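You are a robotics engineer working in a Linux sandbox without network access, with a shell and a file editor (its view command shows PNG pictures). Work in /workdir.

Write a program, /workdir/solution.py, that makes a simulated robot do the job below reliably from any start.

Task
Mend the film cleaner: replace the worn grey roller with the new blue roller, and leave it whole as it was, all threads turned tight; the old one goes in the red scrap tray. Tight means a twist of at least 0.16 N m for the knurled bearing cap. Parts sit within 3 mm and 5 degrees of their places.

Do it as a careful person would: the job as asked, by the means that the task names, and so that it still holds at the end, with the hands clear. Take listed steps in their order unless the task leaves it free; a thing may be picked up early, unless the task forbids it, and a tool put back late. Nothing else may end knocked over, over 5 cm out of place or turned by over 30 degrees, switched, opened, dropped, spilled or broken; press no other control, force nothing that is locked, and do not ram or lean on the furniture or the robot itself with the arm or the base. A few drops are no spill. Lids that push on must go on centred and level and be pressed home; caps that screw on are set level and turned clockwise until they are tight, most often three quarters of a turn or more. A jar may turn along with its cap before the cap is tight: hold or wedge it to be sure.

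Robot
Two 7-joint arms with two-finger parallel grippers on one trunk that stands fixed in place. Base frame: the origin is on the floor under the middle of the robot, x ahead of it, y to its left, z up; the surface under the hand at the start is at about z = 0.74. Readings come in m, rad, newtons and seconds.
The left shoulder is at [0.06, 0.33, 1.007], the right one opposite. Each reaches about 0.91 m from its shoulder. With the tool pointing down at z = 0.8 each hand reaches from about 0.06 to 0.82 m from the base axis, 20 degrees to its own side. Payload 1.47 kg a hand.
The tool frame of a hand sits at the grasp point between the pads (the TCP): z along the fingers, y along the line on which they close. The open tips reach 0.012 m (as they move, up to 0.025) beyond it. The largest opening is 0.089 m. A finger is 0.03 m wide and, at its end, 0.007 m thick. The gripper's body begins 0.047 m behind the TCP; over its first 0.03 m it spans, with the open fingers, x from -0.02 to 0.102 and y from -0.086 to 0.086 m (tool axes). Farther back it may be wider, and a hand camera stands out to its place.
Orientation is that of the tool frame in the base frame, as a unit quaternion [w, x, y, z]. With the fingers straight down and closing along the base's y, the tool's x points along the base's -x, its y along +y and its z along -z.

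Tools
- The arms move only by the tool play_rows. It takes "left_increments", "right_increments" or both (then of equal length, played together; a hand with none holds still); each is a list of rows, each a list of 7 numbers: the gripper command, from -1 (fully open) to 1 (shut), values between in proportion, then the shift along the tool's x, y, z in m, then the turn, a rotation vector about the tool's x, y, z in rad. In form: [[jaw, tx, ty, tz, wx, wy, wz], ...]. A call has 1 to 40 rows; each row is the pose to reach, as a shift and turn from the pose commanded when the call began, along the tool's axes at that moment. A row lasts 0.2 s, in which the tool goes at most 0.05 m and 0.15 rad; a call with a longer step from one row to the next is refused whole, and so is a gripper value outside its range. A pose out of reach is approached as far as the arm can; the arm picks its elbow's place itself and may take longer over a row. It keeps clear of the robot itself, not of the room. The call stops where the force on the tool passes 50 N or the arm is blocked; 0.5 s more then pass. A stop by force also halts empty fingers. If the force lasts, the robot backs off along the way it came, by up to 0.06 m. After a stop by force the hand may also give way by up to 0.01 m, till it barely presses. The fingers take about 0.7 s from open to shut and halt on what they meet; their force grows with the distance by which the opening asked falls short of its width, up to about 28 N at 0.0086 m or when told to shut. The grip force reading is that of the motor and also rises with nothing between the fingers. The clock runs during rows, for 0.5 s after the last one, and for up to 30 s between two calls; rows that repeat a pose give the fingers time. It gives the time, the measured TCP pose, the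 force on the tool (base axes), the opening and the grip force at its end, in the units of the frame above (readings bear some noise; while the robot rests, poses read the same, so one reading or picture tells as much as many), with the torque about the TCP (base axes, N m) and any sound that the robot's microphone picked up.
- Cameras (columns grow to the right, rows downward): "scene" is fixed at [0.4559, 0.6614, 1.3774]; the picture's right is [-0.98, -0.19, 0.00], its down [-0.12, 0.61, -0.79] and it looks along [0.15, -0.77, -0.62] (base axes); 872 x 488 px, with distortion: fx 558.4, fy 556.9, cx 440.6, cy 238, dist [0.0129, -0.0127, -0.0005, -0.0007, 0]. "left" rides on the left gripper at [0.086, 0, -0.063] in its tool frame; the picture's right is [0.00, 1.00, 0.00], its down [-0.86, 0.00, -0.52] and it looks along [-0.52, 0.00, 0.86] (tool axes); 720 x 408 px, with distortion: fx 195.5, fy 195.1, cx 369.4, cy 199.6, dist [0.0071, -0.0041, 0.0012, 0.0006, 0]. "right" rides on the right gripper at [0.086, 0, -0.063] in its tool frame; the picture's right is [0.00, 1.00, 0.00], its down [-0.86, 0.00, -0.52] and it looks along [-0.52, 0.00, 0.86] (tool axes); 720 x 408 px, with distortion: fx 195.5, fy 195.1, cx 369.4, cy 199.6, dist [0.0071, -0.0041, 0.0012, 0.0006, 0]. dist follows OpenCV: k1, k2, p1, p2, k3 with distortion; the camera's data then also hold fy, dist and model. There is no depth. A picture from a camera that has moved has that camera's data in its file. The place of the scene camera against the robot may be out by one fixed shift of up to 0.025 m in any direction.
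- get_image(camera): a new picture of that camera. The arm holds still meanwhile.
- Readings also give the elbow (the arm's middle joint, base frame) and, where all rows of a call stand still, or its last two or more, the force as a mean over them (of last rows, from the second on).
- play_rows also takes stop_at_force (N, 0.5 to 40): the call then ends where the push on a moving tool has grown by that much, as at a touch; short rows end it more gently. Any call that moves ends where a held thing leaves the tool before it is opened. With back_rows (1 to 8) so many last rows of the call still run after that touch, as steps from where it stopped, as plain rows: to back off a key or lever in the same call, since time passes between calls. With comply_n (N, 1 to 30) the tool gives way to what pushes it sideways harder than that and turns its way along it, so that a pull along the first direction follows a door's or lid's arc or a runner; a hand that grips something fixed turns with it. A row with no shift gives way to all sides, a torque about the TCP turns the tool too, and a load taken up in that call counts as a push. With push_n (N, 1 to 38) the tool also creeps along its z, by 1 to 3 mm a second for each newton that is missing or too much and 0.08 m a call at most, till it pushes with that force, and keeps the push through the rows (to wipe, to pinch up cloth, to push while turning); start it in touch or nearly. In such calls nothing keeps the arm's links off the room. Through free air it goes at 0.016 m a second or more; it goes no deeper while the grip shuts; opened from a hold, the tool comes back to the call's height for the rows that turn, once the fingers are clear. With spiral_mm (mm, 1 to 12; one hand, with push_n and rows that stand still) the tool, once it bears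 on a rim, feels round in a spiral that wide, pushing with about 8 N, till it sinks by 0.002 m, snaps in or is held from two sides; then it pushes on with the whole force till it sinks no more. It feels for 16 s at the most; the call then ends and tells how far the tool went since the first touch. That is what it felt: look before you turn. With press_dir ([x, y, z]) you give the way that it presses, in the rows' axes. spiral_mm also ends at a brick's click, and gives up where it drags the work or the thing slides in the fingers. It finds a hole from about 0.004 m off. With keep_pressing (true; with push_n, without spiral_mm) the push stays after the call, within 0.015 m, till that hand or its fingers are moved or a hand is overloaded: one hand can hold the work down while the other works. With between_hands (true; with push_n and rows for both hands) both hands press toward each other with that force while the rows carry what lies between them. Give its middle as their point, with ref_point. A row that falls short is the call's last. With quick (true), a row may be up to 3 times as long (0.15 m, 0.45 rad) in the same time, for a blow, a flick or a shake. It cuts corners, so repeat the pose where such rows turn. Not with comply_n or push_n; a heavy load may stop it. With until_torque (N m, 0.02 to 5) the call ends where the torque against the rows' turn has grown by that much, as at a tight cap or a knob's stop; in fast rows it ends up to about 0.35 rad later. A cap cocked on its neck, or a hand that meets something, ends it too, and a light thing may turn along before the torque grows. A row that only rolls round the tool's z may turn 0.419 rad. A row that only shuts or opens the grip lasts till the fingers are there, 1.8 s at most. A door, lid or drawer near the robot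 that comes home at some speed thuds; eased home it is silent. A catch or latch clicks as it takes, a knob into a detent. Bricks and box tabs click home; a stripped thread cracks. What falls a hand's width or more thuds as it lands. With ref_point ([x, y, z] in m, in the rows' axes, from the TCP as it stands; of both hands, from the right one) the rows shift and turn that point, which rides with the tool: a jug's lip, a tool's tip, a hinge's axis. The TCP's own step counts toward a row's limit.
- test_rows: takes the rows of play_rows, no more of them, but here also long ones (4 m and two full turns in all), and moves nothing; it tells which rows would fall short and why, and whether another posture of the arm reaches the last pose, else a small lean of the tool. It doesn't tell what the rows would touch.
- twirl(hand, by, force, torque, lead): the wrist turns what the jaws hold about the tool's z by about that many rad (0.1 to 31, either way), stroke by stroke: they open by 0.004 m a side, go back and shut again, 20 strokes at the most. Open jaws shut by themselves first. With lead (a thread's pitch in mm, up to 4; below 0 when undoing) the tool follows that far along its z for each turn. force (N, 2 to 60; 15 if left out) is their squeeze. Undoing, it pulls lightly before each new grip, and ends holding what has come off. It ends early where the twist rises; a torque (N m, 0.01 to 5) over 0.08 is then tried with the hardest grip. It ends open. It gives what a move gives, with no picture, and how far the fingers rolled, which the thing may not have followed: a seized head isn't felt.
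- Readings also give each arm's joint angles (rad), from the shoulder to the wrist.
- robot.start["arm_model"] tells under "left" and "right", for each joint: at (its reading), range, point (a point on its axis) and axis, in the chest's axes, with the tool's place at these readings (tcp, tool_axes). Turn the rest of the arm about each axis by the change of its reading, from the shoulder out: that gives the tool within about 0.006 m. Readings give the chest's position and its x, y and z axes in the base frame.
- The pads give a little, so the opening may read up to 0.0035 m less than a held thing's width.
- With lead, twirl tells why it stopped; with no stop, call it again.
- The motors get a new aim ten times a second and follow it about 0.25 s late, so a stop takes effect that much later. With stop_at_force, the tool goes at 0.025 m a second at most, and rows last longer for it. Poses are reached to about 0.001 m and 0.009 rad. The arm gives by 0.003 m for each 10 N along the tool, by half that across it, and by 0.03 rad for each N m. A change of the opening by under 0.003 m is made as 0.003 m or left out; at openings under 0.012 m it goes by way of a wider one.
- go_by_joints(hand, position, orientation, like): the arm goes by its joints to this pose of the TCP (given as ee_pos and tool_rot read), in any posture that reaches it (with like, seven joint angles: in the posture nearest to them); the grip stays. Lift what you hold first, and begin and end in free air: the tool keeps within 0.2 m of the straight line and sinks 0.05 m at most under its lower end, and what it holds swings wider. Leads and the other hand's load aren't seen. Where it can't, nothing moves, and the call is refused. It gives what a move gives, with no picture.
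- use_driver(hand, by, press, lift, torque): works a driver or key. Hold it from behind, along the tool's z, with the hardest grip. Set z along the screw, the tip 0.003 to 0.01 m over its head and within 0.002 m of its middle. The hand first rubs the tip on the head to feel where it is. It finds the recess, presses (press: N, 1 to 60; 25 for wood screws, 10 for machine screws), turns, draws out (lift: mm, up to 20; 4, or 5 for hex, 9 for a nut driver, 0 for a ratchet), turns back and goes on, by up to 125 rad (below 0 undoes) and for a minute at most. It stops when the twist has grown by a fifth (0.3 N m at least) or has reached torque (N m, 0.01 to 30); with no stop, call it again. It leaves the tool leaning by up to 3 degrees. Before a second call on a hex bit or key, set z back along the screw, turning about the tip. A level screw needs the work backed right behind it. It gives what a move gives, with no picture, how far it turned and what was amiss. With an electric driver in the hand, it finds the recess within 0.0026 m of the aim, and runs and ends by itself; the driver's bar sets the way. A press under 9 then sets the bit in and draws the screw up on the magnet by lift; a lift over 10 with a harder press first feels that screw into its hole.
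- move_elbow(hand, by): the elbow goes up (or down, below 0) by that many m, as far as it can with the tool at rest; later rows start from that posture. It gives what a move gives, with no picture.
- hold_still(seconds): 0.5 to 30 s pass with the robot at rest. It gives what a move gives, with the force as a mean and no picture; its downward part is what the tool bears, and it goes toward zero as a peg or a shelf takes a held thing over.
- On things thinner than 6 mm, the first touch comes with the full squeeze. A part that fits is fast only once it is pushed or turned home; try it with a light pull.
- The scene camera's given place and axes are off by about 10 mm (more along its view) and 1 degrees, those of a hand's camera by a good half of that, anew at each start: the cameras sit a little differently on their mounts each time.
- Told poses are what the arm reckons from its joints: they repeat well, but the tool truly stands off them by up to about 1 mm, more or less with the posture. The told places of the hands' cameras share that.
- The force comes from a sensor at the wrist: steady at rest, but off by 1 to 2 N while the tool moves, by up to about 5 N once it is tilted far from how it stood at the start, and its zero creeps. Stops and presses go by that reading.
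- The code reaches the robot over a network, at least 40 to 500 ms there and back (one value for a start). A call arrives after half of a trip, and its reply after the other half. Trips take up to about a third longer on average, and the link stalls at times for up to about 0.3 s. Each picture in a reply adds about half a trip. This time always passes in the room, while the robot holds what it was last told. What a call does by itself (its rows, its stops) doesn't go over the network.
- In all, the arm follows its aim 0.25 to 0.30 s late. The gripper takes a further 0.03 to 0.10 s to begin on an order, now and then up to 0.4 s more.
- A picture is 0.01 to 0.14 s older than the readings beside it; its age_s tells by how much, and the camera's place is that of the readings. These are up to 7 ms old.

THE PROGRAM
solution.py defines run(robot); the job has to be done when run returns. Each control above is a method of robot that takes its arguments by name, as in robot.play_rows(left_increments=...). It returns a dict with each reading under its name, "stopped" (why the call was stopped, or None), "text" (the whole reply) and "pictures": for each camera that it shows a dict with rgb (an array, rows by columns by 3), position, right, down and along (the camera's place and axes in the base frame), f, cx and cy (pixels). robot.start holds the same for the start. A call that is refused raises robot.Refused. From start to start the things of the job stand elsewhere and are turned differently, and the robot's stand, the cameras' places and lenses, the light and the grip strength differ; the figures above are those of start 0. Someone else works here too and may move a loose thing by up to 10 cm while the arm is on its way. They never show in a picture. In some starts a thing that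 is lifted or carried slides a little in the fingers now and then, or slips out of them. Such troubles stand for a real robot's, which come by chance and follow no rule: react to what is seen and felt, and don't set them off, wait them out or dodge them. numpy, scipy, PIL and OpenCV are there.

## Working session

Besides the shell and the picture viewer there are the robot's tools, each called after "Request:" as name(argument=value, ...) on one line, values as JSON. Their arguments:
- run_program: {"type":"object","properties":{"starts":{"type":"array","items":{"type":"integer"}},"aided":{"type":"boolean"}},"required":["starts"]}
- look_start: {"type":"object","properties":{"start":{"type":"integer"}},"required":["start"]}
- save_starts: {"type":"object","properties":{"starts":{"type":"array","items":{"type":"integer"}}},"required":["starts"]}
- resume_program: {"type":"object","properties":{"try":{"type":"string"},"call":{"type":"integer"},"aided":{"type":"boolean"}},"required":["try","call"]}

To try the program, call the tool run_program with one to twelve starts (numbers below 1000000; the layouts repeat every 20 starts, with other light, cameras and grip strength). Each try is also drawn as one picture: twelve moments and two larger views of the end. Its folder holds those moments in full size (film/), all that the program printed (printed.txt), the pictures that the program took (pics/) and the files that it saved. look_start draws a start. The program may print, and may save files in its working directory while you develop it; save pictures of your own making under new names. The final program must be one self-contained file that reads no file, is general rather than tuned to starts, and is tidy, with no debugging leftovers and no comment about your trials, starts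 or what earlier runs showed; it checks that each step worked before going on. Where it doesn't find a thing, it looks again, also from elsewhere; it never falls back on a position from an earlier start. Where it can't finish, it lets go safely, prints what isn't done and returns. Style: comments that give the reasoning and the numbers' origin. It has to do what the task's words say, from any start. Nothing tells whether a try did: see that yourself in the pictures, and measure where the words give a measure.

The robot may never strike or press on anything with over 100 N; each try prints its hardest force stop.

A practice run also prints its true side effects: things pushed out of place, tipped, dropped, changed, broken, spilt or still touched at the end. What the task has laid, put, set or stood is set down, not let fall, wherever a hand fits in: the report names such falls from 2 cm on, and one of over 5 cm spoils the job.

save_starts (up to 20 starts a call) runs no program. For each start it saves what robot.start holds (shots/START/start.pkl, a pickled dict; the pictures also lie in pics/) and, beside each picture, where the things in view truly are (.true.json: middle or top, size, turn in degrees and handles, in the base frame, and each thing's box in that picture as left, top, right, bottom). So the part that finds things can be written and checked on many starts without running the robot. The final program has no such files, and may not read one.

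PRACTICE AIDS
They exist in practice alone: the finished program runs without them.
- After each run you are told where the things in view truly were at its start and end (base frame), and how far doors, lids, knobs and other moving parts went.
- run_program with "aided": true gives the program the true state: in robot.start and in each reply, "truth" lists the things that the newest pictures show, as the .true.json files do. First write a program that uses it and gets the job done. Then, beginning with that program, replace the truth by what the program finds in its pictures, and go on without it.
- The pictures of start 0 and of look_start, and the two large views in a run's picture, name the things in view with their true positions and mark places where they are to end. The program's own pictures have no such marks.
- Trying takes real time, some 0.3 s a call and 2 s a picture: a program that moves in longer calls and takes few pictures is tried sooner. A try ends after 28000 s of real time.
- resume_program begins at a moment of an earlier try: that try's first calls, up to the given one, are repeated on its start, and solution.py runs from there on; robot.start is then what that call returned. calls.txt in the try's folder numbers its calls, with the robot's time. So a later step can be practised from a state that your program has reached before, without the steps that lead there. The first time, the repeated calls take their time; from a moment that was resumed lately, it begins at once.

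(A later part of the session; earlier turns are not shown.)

View /workdir/w/m.png

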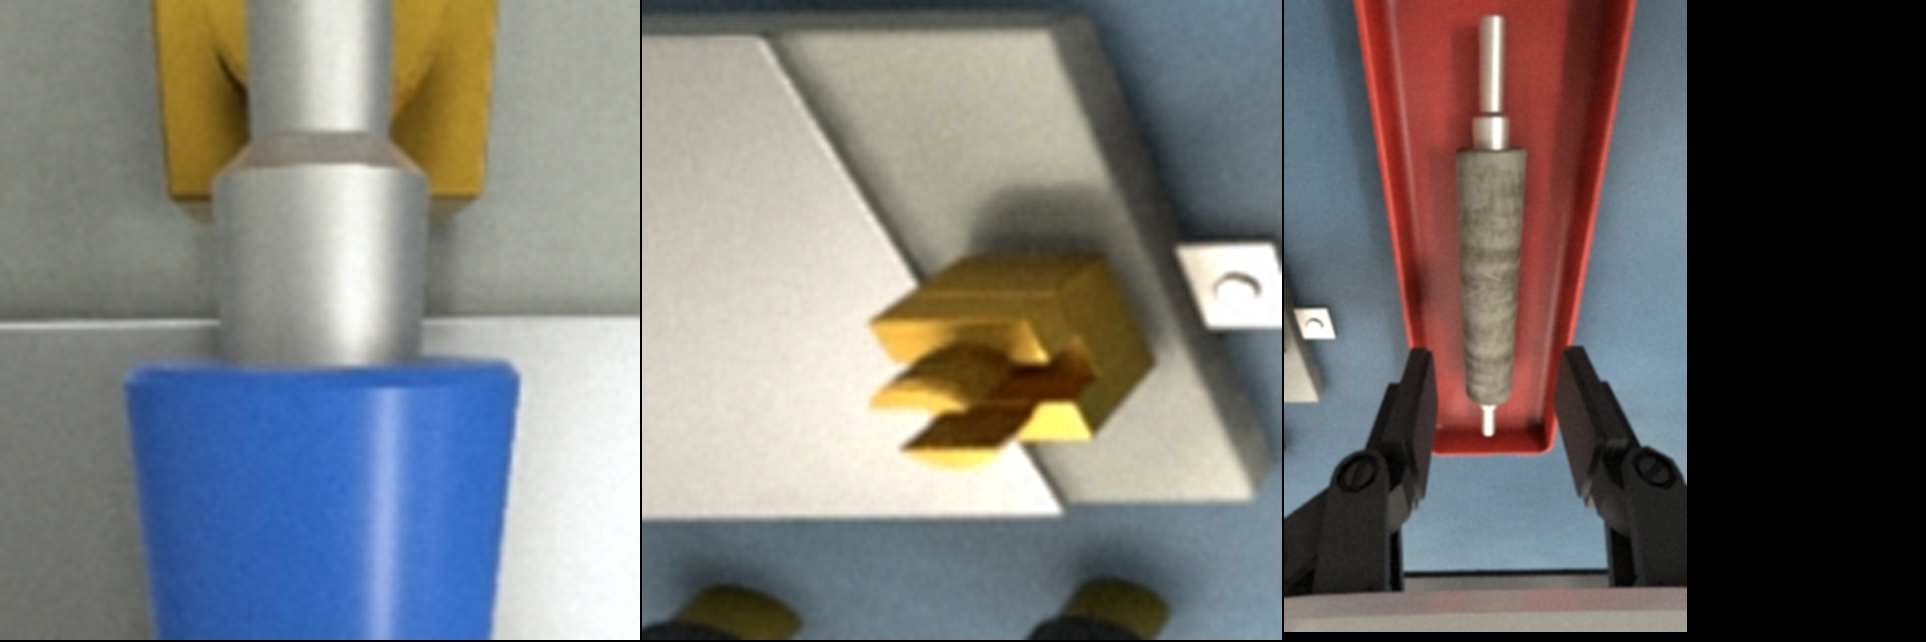

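```bash
cd /workdir; ls; ls w; cat w/a1.py
```

```text
pics
runs
shots
solution.py
start0
w
a1.py
base.py
cols.pkl
ds.py
e1.py
e2.py
e3.py
e4.py
h.png
lay.py
m.png
m2.png
mont.py
mounts.pkl
sc0.png
sc12.png
sc16.png
sc4.png
sc8.png
slips.py
t1.py
t2.py
t3.py
t4.py
v0.py
v1.py
v2.py
z0.png
import numpy as np, pickle
from scipy.spatial.transform import Rotation as Rot
UP = np.array([0, 0, 1.0]); TAU = 2 * np.pi
FLIP = np.diag([-1.0, 1.0, -1.0])
def rv(w): return Rot.from_rotvec(w).as_matrix()
def unit(v): return np.asarray(v, float) / np.linalg.norm(v)
def at(p, z): return np.array([p[0], p[1], z])
def heading(v): return float(np.arctan2(v[1], v[0]))
def level(a): return np.array([np.cos(a), np.sin(a), 0.0])
def attitude(yaw, lean=(0, 0, 0)): return rv(np.array(lean, float)) @ rv(yaw * UP) @ FLIP
def split(R):
    ax = np.cross(-UP, R[:, 2]); s = np.linalg.norm(ax)
    lean = ax / s * np.arcsin(min(s, 1)) if s > 1e-9 else np.zeros(3)
    return heading(-(rv(lean).T @ R)[:, 0]), lean
LOG = []
class Hand:
    n = 0
    def __init__(s, robot, name):
        s.robot, s.name, s.reply = robot, name, robot.start
        s.side = 1 if name == 'left' else -1
        s.shoulder = np.array(robot.start['chest position']) + robot.start['arm_model'][name]['point'][0]
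        s.p, s.R = s.pose(); s.jaw = -1.0; s.held = None
    def read(s, k): return np.array(s.reply[s.name + '_' + k])
    def pose(s):
        q = s.read('tool_rot'); return s.read('ee_pos'), Rot.from_quat([*q[1:], q[0]]).as_matrix()
    def force(s): return s.read('mean force' if s.name + '_mean force' in s.reply else 'ft_force')
    def az(s, p): return heading(p - s.shoulder)
    def stretch(s, p, R):
        d = p - 0.247 * R[:, 2] - s.shoulder; a = d @ R[:, 2]
        return np.hypot(a, np.sqrt(d @ d - a * a) - 0.076)
    def play(s, rows, tag='', **k):
        s.reply = r = s.robot.play_rows(**{s.name + '_increments': [[float(x) for x in q] for q in rows]}, **k)
        l = np.array(rows[-1], float); s.jaw = l[0]; p0 = s.p
        s.p, s.R = s.p + s.R @ l[1:4], s.R @ rv(l[4:])
        p, R = s.pose()
        e = p - s.p; ew = Rot.from_matrix(R @ s.R.T).as_rotvec()
        if r['stopped'] and "row's line" in r['stopped']:
            u = unit(s.p - p0); s.p = p0 + u * (u @ (p - p0))
        elif r['stopped'] or 'push_n' in k or np.linalg.norm(e) > 0.008 or np.linalg.norm(ew) > 0.06: s.p, s.R = p, R
        ih = ''
        if s.held:
            ts = [t for t in r['truth'] if s.held in t['name'] and 'centre' in t]
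            if ts:
                t = min(ts, key=lambda t: np.linalg.norm(t['centre'] - p))
                ih = f"IH {np.round(R.T @ (t['centre'] - p) * 1e3, 1)} dyaw {(t['yaw'] - np.degrees(split(R)[0]) + 90) % 180 - 90:.0f} tilt {t['tilt']} z {t['foot_top_z']}"
        ex = {a: b for a, b in r.items() if not a.startswith(('left', 'right', 'chest', 'stopped in')) and a not in ('text', 'truth', 'pictures', 'time', 'stopped')}
        print(f"{tag:7s} t{r['time']:.0f} {s.name[0]}", p, 'e', np.round(e * 1e3, 1), np.round(ew * 1e3).astype(int), 'F', s.force(), 'T', s.read('torque'), 'w', s.read('width'), 'j7', s.read('joint angles')[6], (r['stopped'] or '')[:90], ih, ex or '')
        return r
    def go(s, p, R=None, width=None, step=0.04, hold=0, tag='go', **k):
        R = s.R if R is None else R
        jaw = s.jaw if width is None else 1 - 2 * width / 0.089
        (y0, l0), (y1, l1) = split(s.R), split(R)
        y0 = s.az(s.p) + (y0 - s.az(s.p)) % TAU; y1 = s.az(p) + (y1 - s.az(p)) % TAU
        d = np.linalg.norm(p - s.p); dl = np.linalg.norm(l1 - l0)
        n = int(np.ceil(max(1, d / step, np.hypot(y1 - y0, dl) / (0.4 if d < 1e-4 and dl < 1e-4 else 0.135))))
        poses = [(s.p + (p - s.p) * f, attitude(y0 + (y1 - y0) * f, l0 + (l1 - l0) * f)) for f in np.arange(1, n + 1) / n]
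        per = min(36, max(1, int(3.0 / (1e-9 + abs(y1 - y0) / n))))
        for i in range(0, n, per):
            part = poses[i:i + per] + (poses[-1:] * hold if i + per >= n else [])
            r = s.play([[jaw, *(s.R.T @ (q - s.p)), *Rot.from_matrix(s.R.T @ Q).as_rotvec()] for q, Q in part], tag, **k)
            if r['stopped']: return False
        return True
    def grip(s, width=0.0, tag='grip'):
        s.play([[1 - 2 * width / 0.089, 0, 0, 0, 0, 0, 0]] * 2, tag); return float(s.read('width'))
    def look(s, tag):
        r = s.robot.get_image(camera=s.name)
        p = dict(r['pictures'][s.name]); p['reading'] = {k: v for k, v in s.reply.items() if k not in ('pictures', 'arm_model', 'text')}; p['truth'] = r.get('truth'); p['cam'] = s.name
        pickle.dump(p, open(f'p_{Hand.n:02d}_{s.name[0]}_{tag}.pkl', 'wb')); Hand.n += 1
        return r
    def rest(s):
        s.go(at(s.p, 0.88))
        p = np.array([0.55, 0.5 * s.side, 0.9])
        u = (split(s.R)[0] - s.az(s.p)) % TAU
        s.go(p, attitude(s.az(p) + u), tag='rest'); s.elbow()
    def elbow(s):
        print('joints', s.read('joint angles'), s.reply['time'])
        if abs(s.read('joint angles')[2]) > 0.5:
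            try:
                s.reply = s.robot.move_elbow(hand=s.name, by=0.15)
                print('elbow ', s.read('joint angles'), s.reply['time'], np.round((s.pose()[0] - s.p) * 1e3, 1), s.reply['text'].split('\n')[-1][:150])
            except s.robot.Refused as e: print('refused', e)
    def lean_for(s, p):
        for a in np.arange(0, 0.5, 0.02):
            lean = a * np.cross(-UP, level(s.az(p)))
            if s.stretch(p, attitude(0, lean)) < 0.63: break
        return lean
    def best_yaw(s, p, yaw, near=np.pi):
        return min((yaw, yaw + np.pi), key=lambda y: abs((y - s.az(p)) % TAU - near))
def things(r, name): return [t for t in r['truth'] if name in t['name'] and 'centre' in t]
def where(r, name, near=None):
    ts = things(r, name)
    t = ts[0] if near is None else min(ts, key=lambda t: np.linalg.norm(t['centre'] - near))
    return np.array(t['centre']), np.radians(t['yaw']), t
U0, STROKE = 0.69, 4.9
OP = 1 - 2 * 0.046 / 0.089
def calib(h, top):
    az = h.az(top); out = level(az); tilt = np.cross(-UP, out)
    us = [0.7, np.pi, TAU - 0.7][::h.side]
    h.go(top + 0.12 * UP - 0.05 * out, attitude(az + us[0]), hold=1); h.look('c1')
    h.go(top + 0.03 * UP - 0.015 * out, attitude(az + us[0], 0.45 * tilt), hold=1); h.look('c2')
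    h.go(top + 0.03 * UP, attitude(az + us[0]), hold=1); h.look('c3')
    h.go(top + 0.03 * UP, attitude(az + np.pi + h.side * 1.3), hold=1); h.look('c4')
    h.go(top + 0.03 * UP, attitude(az + np.pi - h.side * 0.5), hold=1); h.look('c5')
    h.go(top + 0.03 * UP - 0.08 * h.R[:, 0], hold=1); h.look('c6')
    h.go(top + 0.03 * UP)
def stroke(h, by, dz, **k):
    n = int(np.ceil(abs(by) / 0.41))
    return h.play([[1, 0, 0, dz * min(i, n) / n, 0, 0, by * min(i, n) / n] for i in range(1, n + 3)], 'stroke', **k)
def back(h, p, yaw):
    d = h.R.T @ (p - h.p); az = h.az(p)
    by = -((yaw - az) % TAU - (split(h.R)[0] - az) % TAU); n = int(np.ceil(abs(by) / 0.41))
    h.play([[OP, 0, 0, 0, 0, 0, 0], [OP, *d, 0, 0, 0]] + [[OP, *d, 0, 0, by * i / n] for i in range(1, n + 1)] + [[OP, *d, 0, 0, by]] + [[1, *d, 0, 0, by]] * 2, 'back')
def unscrew(h, top):
    az = h.az(top); c = top.copy()
    h.go(top + 0.03 * UP, attitude(az + U0), width=0.055)
    h.go(top + 0.003 * UP, stop_at_force=8); h.held = 'cap'; h.grip(); h.look('capgrip')
    for k in range(8):
        p0, R0 = h.pose()
        stroke(h, -STROKE, -0.0015 * STROKE / TAU)
        p1, R1 = h.pose()
        c[:2] = np.linalg.solve([R0[:2, 1], R1[:2, 1]], [R0[:2, 1] @ p0[:2], R1[:2, 1] @ p1[:2]]); print('centre', c)
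        if k >= 3 and h.go(at(h.p, top[2] + 0.003 + 0.016), step=0.005, stop_at_force=6, tag='pull'): return c
        back(h, at(c, top[2] + 0.003 + (k + 1) * 0.0015 * STROKE / TAU), az + U0)
def park(h, c, spot):
    h.go(h.p, attitude(h.az(spot) + 4.4))
    h.look('capheld')
    h.go(at(spot, h.p[2])); h.go(at(spot, 0.78)); h.look('caplow')
    h.go(at(spot, 0.768), step=0.003, stop_at_force=3, tag='touch'); h.grip(0.06); h.go(at(spot, 0.83), hold=1); h.held = None
    h.look('parked'); h.elbow()
def refit(h, c, spot):
    h.go(at(spot, 0.86), attitude(h.az(spot) + 4.4), width=0.07, hold=1)
    for i in range(3):
        q, _, t = where(h.look('findcap'), 'cap', at(spot, 0.755)); print(t)
        h.go(at(q, 0.805), hold=1)
        q2, _, t = where(h.look('nearcap'), 'cap', q)
        if np.linalg.norm(q2 - q) < 0.002: break
    if t['tilt'] > 10: return
    h.go(at(q, 0.773), stop_at_force=8, width=0.055); h.held = 'cap'; h.grip(); h.look('capgrip')
    h.go(at(q, 0.83)); h.go(at(c, 0.828), attitude(h.az(c) + U0 + STROKE), hold=1)
    q, _, t = where(h.look('capover'), 'cap', h.p); print(t)
    if h.read('width') < 0.02: return
    off = q - h.pose()[0]
    h.go(at(c - off, 0.805 - off[2]), hold=1)
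    h.go(at(c - off, 0.795 - off[2]), step=0.002, stop_at_force=3, tag='seat')
    if h.pose()[0][2] + off[2] > 0.801:
        h.play([[1, 0, 0, 0, 0, 0, 0]] * 3, 'spiral', push_n=5, spiral_mm=4); print(h.reply['text'][-400:])
    h.look('seated')
    z = h.p[2] + 0.001; h.go(at(h.p, z))
    for k in range(7):
        r = stroke(h, STROKE, 0.0015 * STROKE / TAU, until_torque=0.1)
        if r['stopped']: break
        back(h, at(c, 0.812 + 0.0045 - (k + 1) * 0.0015 * STROKE / TAU), h.az(c) + U0 + STROKE)
    for k in range(12):
        h.play([[1, 0, 0, 0, 0, 0, 0.06]] * 2, 'tight')
        if h.read('torque')[2] > 0.3: break
    h.grip(0.06); h.held = None; h.go(at(c, 0.84), hold=1); h.look('done')
def scrap(h, mid):
    tp, ty, t = where(h.robot.start, 'tray') if things(h.robot.start, 'tray') else where(h.reply, 'tray')
    lean = h.lean_for(at(mid, 0.83)); yaw = -np.pi / 2
    R = attitude(yaw, lean); d = 0.012 + 0.02 * np.linalg.norm(lean)
    h.go(mid - d * R[:, 2] + 0.05 * UP, R, width=0.052, hold=1); h.look('grey')
    h.go(mid - d * R[:, 2] + 0.02 * UP); h.go(mid - d * R[:, 2], stop_at_force=8); h.held = 'grey'; h.grip(); h.look('greygrip')
    h.go(h.p + 0.045 * UP, stop_at_force=12, tag='lift'); h.look('greyup')
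    R2 = rv(-np.pi / 2 * UP) @ R
    h.go(at(tp, 0.818) - d * R2[:, 2], R2, hold=1)
    for i in range(3):
        tp2, ty, t = where(h.look('tray'), 'tray'); print(t)
        R2 = rv(((ty + np.pi / 2) % np.pi - np.pi) * UP) @ R
        h.go(at(tp2, 0.80) - d * R2[:, 2], R2, hold=1)
        if np.linalg.norm(tp2 - tp) < 0.003: break
        tp = tp2
    h.go(h.p - 0.03 * UP); h.go(h.p - 0.02 * UP, step=0.004, stop_at_force=4, tag='touch'); h.grip(0.046); h.go(h.p + 0.08 * UP, hold=1); h.held = None
    h.look('scrapped')
def fit(h, mid):
    q, y, t = where(h.robot.start, 'blue')
    h.go(at(q, 0.88), attitude(h.best_yaw(q, y)), width=0.07, hold=1)
    for i in range(3):
        q, y, t = where(h.look('findblue'), 'blue'); print(t)
        h.go(at(q, 0.815), attitude(h.best_yaw(q, y)), hold=1)
        q2, _, t = where(h.look('nearblue'), 'blue')
        if np.linalg.norm(q2 - q) < 0.002: break
    h.go(q + 0.012 * UP, stop_at_force=8, width=0.052); h.held = 'blue'; h.grip(); h.look('bluegrip')
    h.go(at(q, 0.83), step=0.015, hold=1, tag='lift'); h.look('blueup')
    R = attitude(h.best_yaw(mid, np.pi / 2))
    h.go(at(mid, 0.83), R); h.go(at(mid, 0.814), hold=1)
    q, y, t = where(h.look('blueover'), 'blue'); print(t)
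    if h.read('width') < 0.02: return
    off = q - h.pose()[0]
    h.go(at(mid - off, h.p[2]), hold=1)
    h.go(mid - off - 0.004 * UP, step=0.003, stop_at_force=6, tag='seat'); h.look('blueseated')
    h.grip(0.052); h.go(h.p + 0.05 * UP, hold=1); h.held = None; h.look('bluein'); h.elbow()
def run(robot):
    try: run2(robot)
    finally: print((' ' * 99 + '\n') * 30)
def run2(robot):
    L, R = Hand(robot, 'left'), Hand(robot, 'right')
    tops = sorted([np.array(t['centre']) + 0.015 * UP for t in things(robot.start, 'cap')], key=lambda c: -c[1])
    cs, spots = {}, {}
    for h, top in zip((L, R), tops):
        calib(h, top)
        cs[h] = unscrew(h, top); spots[h] = top + [-0.13, -0.045 * h.side, 0]
        park(h, cs[h], spots[h])
        if h is L: h.rest()
    mid = at((tops[0] + tops[1]) / 2, 0.773)
    scrap(R, mid); R.rest()
    fit(L, mid)
    for h in (L, R):
        refit(h, cs[h], spots[h]); h.rest()
```

```bash
cd /workdir; cat w/v1.py; echo ------; cat w/v2.py; echo ------; cat w/t2.py; echo -----; cat w/t3.py; echo -----; cat w/t4.py; echo ----; cat w/ds.py; echo ----; cat w/mont.py
```

```text
import numpy as np, cv2
from scipy import ndimage
from scipy.optimize import least_squares
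from scipy.spatial.transform import Rotation
UP = np.array([0.0, 0.0, 1.0]); TAU = 2 * np.pi
def unit(v): return v / np.linalg.norm(v, axis=-1, keepdims=True)
def level(a): return np.stack([np.cos(a), np.sin(a), np.zeros_like(a)], -1)
def at(p, z): return np.array([p[0], p[1], z])
def heading(v): return float(np.arctan2(v[1], v[0]))
def apart(a, b): return float(np.hypot(a[0] - b[0], a[1] - b[1]))
class View:
    def __init__(self, picture, mount=np.zeros(6)):
        self.picture = picture
        self.rgb = picture["rgb"]
        told = Rotation.from_matrix(np.column_stack([picture[k] for k in ("right", "down", "along")]))
        self.eye = picture["position"] + told.apply(mount[:3])
        self.axes = (told * Rotation.from_rotvec(mount[3:])).as_matrix()
        self.focal = np.array([picture["f"], picture.get("fy", picture["f"])])
        self.middle = np.array([picture["cx"], picture["cy"]])
        self.dist = np.array(picture.get("dist", np.zeros(5)), float)
    def bend(self, xy):
        k1, k2, p1, p2, k3 = self.dist
        x, y = xy[..., 0], xy[..., 1]
        r = x * x + y * y
        g = 1 + r * (k1 + r * (k2 + r * k3))
        return np.stack([x * g + 2 * p1 * x * y + p2 * (r + 2 * x * x), y * g + p1 * (r + 2 * y * y) + 2 * p2 * x * y], -1)
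    def project(self, points):
        q = (points - self.eye) @ self.axes
        xy = np.clip(q[..., :2] / np.maximum(q[..., 2:], 1e-4), [-2.1, -1.3], [2.1, 1.3])
        return self.bend(xy) * self.focal + self.middle
    def rays(self, pixels):
        seen = (np.asarray(pixels, float) - self.middle) / self.focal
        xy = seen
        for _ in range(8):
            xy = xy + seen - self.bend(xy)
        return unit(np.concatenate([xy, np.ones_like(xy[..., :1])], -1) @ self.axes.T)
    def on_plane(self, pixels, z):
        rays = self.rays(pixels)
        return self.eye + rays * (z - self.eye[2]) / np.minimum(rays[..., 2:], -0.01)
    def sample(self, points, image=None):
        image = self.rgb if image is None else image
        px = self.project(points).astype(np.float32)
        return cv2.remap(image.astype(np.float32), px, None, cv2.INTER_LINEAR, borderValue=(np.nan,) * 3)
def grid(centre, half, pitch):
    g = np.arange(-round(half / pitch), round(half / pitch) + 1) * pitch
    return np.stack(np.broadcast_arrays(centre[0] + g[:, None], centre[1] + g, centre[2]), -1)
def ring(inner, outer):
    r = np.hypot(*np.mgrid[-outer:outer + 1, -outer:outer + 1])
    return ((r >= inner) & (r <= outer)).astype(np.uint8)

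def find_dots(view, centre, reach):
    points = grid(centre, reach + 0.014, 0.001)
    rgb = view.sample(points)
    unseen = np.isnan(rgb[..., 0]).astype(np.uint8)
    log = np.log(cv2.GaussianBlur(np.nan_to_num(rgb), (0, 0), 1.2) + 10)
    red, yellow = log[..., 0], log[..., 0] - log[..., 2]
    core, knob = ring(0, 2), ring(11, 12)
    bright = cv2.erode(red, core) - cv2.dilate(red, knob)
    tint = cv2.dilate(yellow, ring(0, 5)) - cv2.dilate(yellow, knob)
    score = np.where((bright > 0.1) & (tint > 0.05) & (cv2.dilate(unseen, knob) == 0), bright + tint, 0)
    peaks = np.argwhere((score > 0.45) & (score == cv2.dilate(score, np.ones((25, 25), np.uint8))))
    dots = []
    for i, j in sorted(peaks, key=lambda ij: apart(points[tuple(ij)], centre)):
        dot = trace_dot(view, points[i, j])
        if dot is not None: dots.append((*dot, bright[i,j], tint[i,j]))
    return dots

def trace_dot(view, dot):
    spokes = level(np.arange(36) * TAU / 36)
    radii = np.arange(0.002, 0.0105, 0.00025)
    for _ in range(3):
        red = view.sample(dot + spokes[:, None] * radii[:, None])[..., 0]
        fall = -ndimage.gaussian_filter1d(red, 1.5, axis=1, order=1, mode="nearest")
        weight = np.maximum(fall - 0.5 * fall.max(1, keepdims=True), 1e-9)
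        edge = weight @ radii / weight.sum(1)
        shift = 2 * edge @ spokes / len(spokes)
        if not np.linalg.norm(shift) < 0.005: return None
        dot = dot + shift
    rough = np.std(edge - spokes @ shift)
    return dot, edge.mean(), rough
------
from v1 import *
def blobs(strength, threshold, join=4):
    """outlines"""
    strength = cv2.GaussianBlur(strength.astype(np.float32), (0, 0), 0.7)
    high, low = cv2.dilate(strength, ring(0, 3)), cv2.erode(strength, ring(0, 3))
    near = cv2.dilate(cv2.erode(strength, ring(0, 1)), ring(0, 3)) > threshold
    excess = np.where(near, strength - np.minimum((high + low) / 2, 1.2 * threshold), -threshold)
    mask = (cv2.resize(excess, None, fx=3, fy=3, interpolation=cv2.INTER_LINEAR) > 0).astype(np.uint8)
    labels, n = ndimage.label(cv2.dilate(mask, ring(0, 3 * join)))
    out = []
    for k, box in enumerate(ndimage.find_objects(labels), 1):
        px = np.argwhere((labels[box] == k) & (mask[box] > 0))[:, ::-1] + [box[1].start, box[0].start]
        if len(px) > 9 * 60:
            out.append(((cv2.convexHull(px.astype(np.int32))[:, 0] - 1) / 3, len(px) / 9))
    return sorted(out, key=lambda o: -o[1])
def axis_of(yaw, pitch): return np.cos(pitch) * level(yaw) + np.sin(pitch) * UP
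A = np.arange(48) * TAU / 48
def roller_pts(x, half=0.08, r=0.016):
    a = axis_of(x[3], x[4]); s = level(x[3] + TAU / 4)
    c = r * (np.cos(A)[:, None] * s + np.sin(A)[:, None] * np.cross(a, s))
    return np.vstack([x[:3] + half * a + c, x[:3] - half * a + c])
def fit_solid(view, hull, model, x0, sigma):
    (_, _, ang) = cv2.minAreaRect(hull.astype(np.float32))
    ways = level(np.radians(ang) + np.arange(72) * TAU / 72)[:, :2].T
    reach = hull @ ways
    far = hull[reach.argmax(0)]
    inside = np.all((far > 2) & (far < np.array(view.rgb.shape[1::-1]) - 3), axis=1)
    ways, reach = ways[:, inside], reach.max(0)[inside]
    def res(u): return np.r_[((view.project(model(x0 + u * sigma)) @ ways).max(0) - reach), u * 0.5]
    s = least_squares(res, np.zeros(len(x0)), loss='soft_l1', f_scale=1.0)
    return x0 + s.x * sigma, np.sqrt(np.mean(s.fun[:len(reach)] ** 2))
------
from ds import *; from v1 import *
import os
runs=sorted(os.path.basename(d) for d in glob.glob('/workdir/runs/00[67]_*'))
st=[];M={}
def calibrate(obs,dots0,zs=0.004,fix=None):
    def res(x):
        r=[x[:3]/0.006,x[3:6]/0.008,[(x[10]-dots0[0][2])/zs]]
        D=[np.array([*x[6:8],x[10]]),np.array([*x[8:10],x[10]])]
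        if fix is not None: r.append((np.ravel(D)-np.ravel(fix))/0.0001)
        for pic,k,px in obs:
            v=View(pic,x[:6]); d=D[k]-v.eye
            r.append(np.cross(v.rays(px),d)/(0.0002+0.001*np.linalg.norm(d)))
        return np.concatenate(r)
    s=least_squares(res,np.r_[np.zeros(6),dots0[0][:2],dots0[1][:2],dots0[0][2]],loss='soft_l1',x_scale=0.005)
    return s.x,s.fun[7:]
E=[]
for run in runs:
  for h in 'lr':
    ps=load(run+f'/p_*_{h}_c[1-6].pkl')
    p0=load(run+'/p_00*')[0]; g=np.array(tr(p0,'grey')[0]['centre']); s=1 if h=='l' else -1
    T=[at(g+[0,s*0.105,0],0.809),at(g-[0,s*0.105,0],0.809)]
    obs=[]
    for p in ps:
        for k in (0,1) if h=='l' else (0,):
            v=View(p); d=find_dots(v,T[k],0.03)
            if d: obs.append((p,k,v.project(d[0][0]))); st.append(d[0][1:])
            elif k==0: print('miss',p['file'])
    x,f=calibrate(obs,T,0.05)
    M[run,h]=calibrate(obs,T,0.0001)[0][:6]
    E.append((np.r_[x[6:8],x[10]]-T[0])*1e3)
    print(run,h,len(obs),'mount',np.round(x[:6]*1e3,1),'err',np.round(E[-1],1),'other',np.round((x[8:10]-T[1][:2])*1e3,1),'rms',np.round(np.sqrt(np.mean(f**2)),2))
print(np.percentile(st,[0,5,50,95,100],axis=0).round(4)); print(np.mean(E,0),np.std(E,0))
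pickle.dump(M,open('mounts.pkl','wb'))
-----
from ds import *; from v1 import *
import os
cols={}
for i in range(20):
    d=pickle.load(open(f'/workdir/shots/{i}/start.pkl','rb'))
    for c in ('left','right'):
        v=View(d['pictures'][c]); s=v.sample(grid(at(d[c+'_ee_pos'],0.74),0.15,0.005)).reshape(-1,3)
        cols[i,c[0]]=np.nanmedian(s,0)
a=np.array(list(cols.values())); print(np.percentile(np.c_[a,a[:,0]/a[:,1],a[:,2]/a[:,1]],[0,10,50,90,100],axis=0).round(2))
pickle.dump(cols,open('cols.pkl','wb'))
ims=[]
for run in ['006_start2','007_start1','007_start4','007_start14','007_start18','007_start19']:
    for tag in ['findblue','bluegrip','blueover','bluein']:
        p=load(run+f'/p_*{tag}.pkl')[0]
        im=p['rgb']*(np.array([80,115,145])/cols[int(run.split('start')[1]),'l'])
        im=im[:,290:450]
        b=cv2.GaussianBlur(im[...,2]-1.26*im[...,1],(0,0),0.8)
        ims+= [im, 64+b*2.5]
sheet([cv2.resize(i,None,fx=0.65,fy=0.65,interpolation=cv2.INTER_AREA) for i in ims],16,'m.png')
-----
from ds import *; from v2 import *
import os,sys
M=pickle.load(open('mounts.pkl','rb')); cols=pickle.load(open('cols.pkl','rb'))
runs=sorted(set(k[0] for k in M)-{'006_start2','007_start5'})
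for free in (1,0):
 for tag in ['findblue','nearblue','bluegrip','blueup','blueover','blueseated','bluein']:
  E=[]
  for run in runs:
    for p in load(run+f'/p_*_{tag}.pkl'):
        t=tr(p,'blue')[0]; c=np.array(t['centre']); tp,R=tool(p)
        if apart(c,tp)>0.01: continue
        v=View(p,M[run,'l']); im=p['rgb']*(np.array([80,115,145])/cols[int(run.split('start')[1]),'l'])
        bl=blobs(im[...,2]-1.26*im[...,1],32)
        hull=np.vstack([b for b,_ in bl if abs(b[:,0].mean()-v.project(c)[0])<40])
        y=heading(R[:,0])
        if free: x,rms=fit_solid(v,hull,lambda x:roller_pts(x,x[5],x[6]),np.r_[c,y,0,0.08,0.016],np.array([.02,.02,.00001,.2,.00001,.01,.01]))
        else: x,rms=fit_solid(v,hull,lambda x:roller_pts(x,0.0745,0.016),np.r_[c,y,0],np.array([.02,.02,.01,.2,.1]))
        E.append(np.r_[R.T@(x[:3]-c),x[3]-y,x[4:],rms/1e3]*1e3)
  np.set_printoptions(suppress=True,linewidth=200)
  print(f'{tag:11s}',len(E),np.mean(E,0).round(2),np.std(E,0).round(2))
----
import pickle,glob,numpy as np,cv2
from scipy.spatial.transform import Rotation as Rot
def load(pat): 
    out=[]
    for f in sorted(glob.glob('/workdir/runs/'+pat)):
        p=pickle.load(open(f,'rb')); p['file']=f[14:-4]; out.append(p)
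    return out
def tr(p,name): return [t for t in (p['truth'] or []) if name in t['name'] and 'centre' in t]
def tool(p):
    r=p['reading'];h=p['cam'];q=r[h+'_tool_rot']
    return np.array(r[h+'_ee_pos']),Rot.from_quat([*q[1:],q[0]]).as_matrix()
def sheet(ims,cols,out):
    ims=[i if i.ndim==3 else np.dstack([i]*3) for i in ims]
    H=max(i.shape[0] for i in ims);W=max(i.shape[1] for i in ims)
    ims=[np.pad(np.clip(i,0,255).astype(np.uint8),((0,H-i.shape[0]+2),(0,W-i.shape[1]+2),(0,0))) for i in ims]
    while len(ims)%cols: ims.append(ims[0]*0)
    cv2.imwrite('/workdir/w/'+out,np.vstack([np.hstack(ims[i:i+cols]) for i in range(0,len(ims),cols)])[:,:,::-1])
----
import sys,pickle,numpy as np,cv2
# usage: mont.py out cols scale x0,y0,x1,y1|- files...
out,cols,sc,crop=sys.argv[1],int(sys.argv[2]),float(sys.argv[3]),sys.argv[4]
ims=[]
for f in sys.argv[5:]:
    im=pickle.load(open(f,'rb'))['rgb'][:,:,::-1] if f.endswith('pkl') else cv2.imread(f)
    if crop!='-':
        x0,y0,x1,y1=map(int,crop.split(',')); im=im[y0:y1,x0:x1]
    im=cv2.resize(np.ascontiguousarray(im),None,fx=sc,fy=sc,interpolation=cv2.INTER_CUBIC if sc>1 else cv2.INTER_AREA)
    cv2.putText(im,'/'.join(f.split('/')[-3:])[-40:],(3,12),0,0.4,(0,255,255),1)
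    ims.append(im)
H=max(i.shape[0] for i in ims);W=max(i.shape[1] for i in ims)
ims=[np.pad(i,((0,H-i.shape[0]),(0,W-i.shape[1]),(0,0))) for i in ims]
while len(ims)%cols: ims.append(ims[0]*0)
cv2.imwrite(out,np.vstack([np.hstack(ims[i:i+cols]) for i in range(0,len(ims),cols)]))
```

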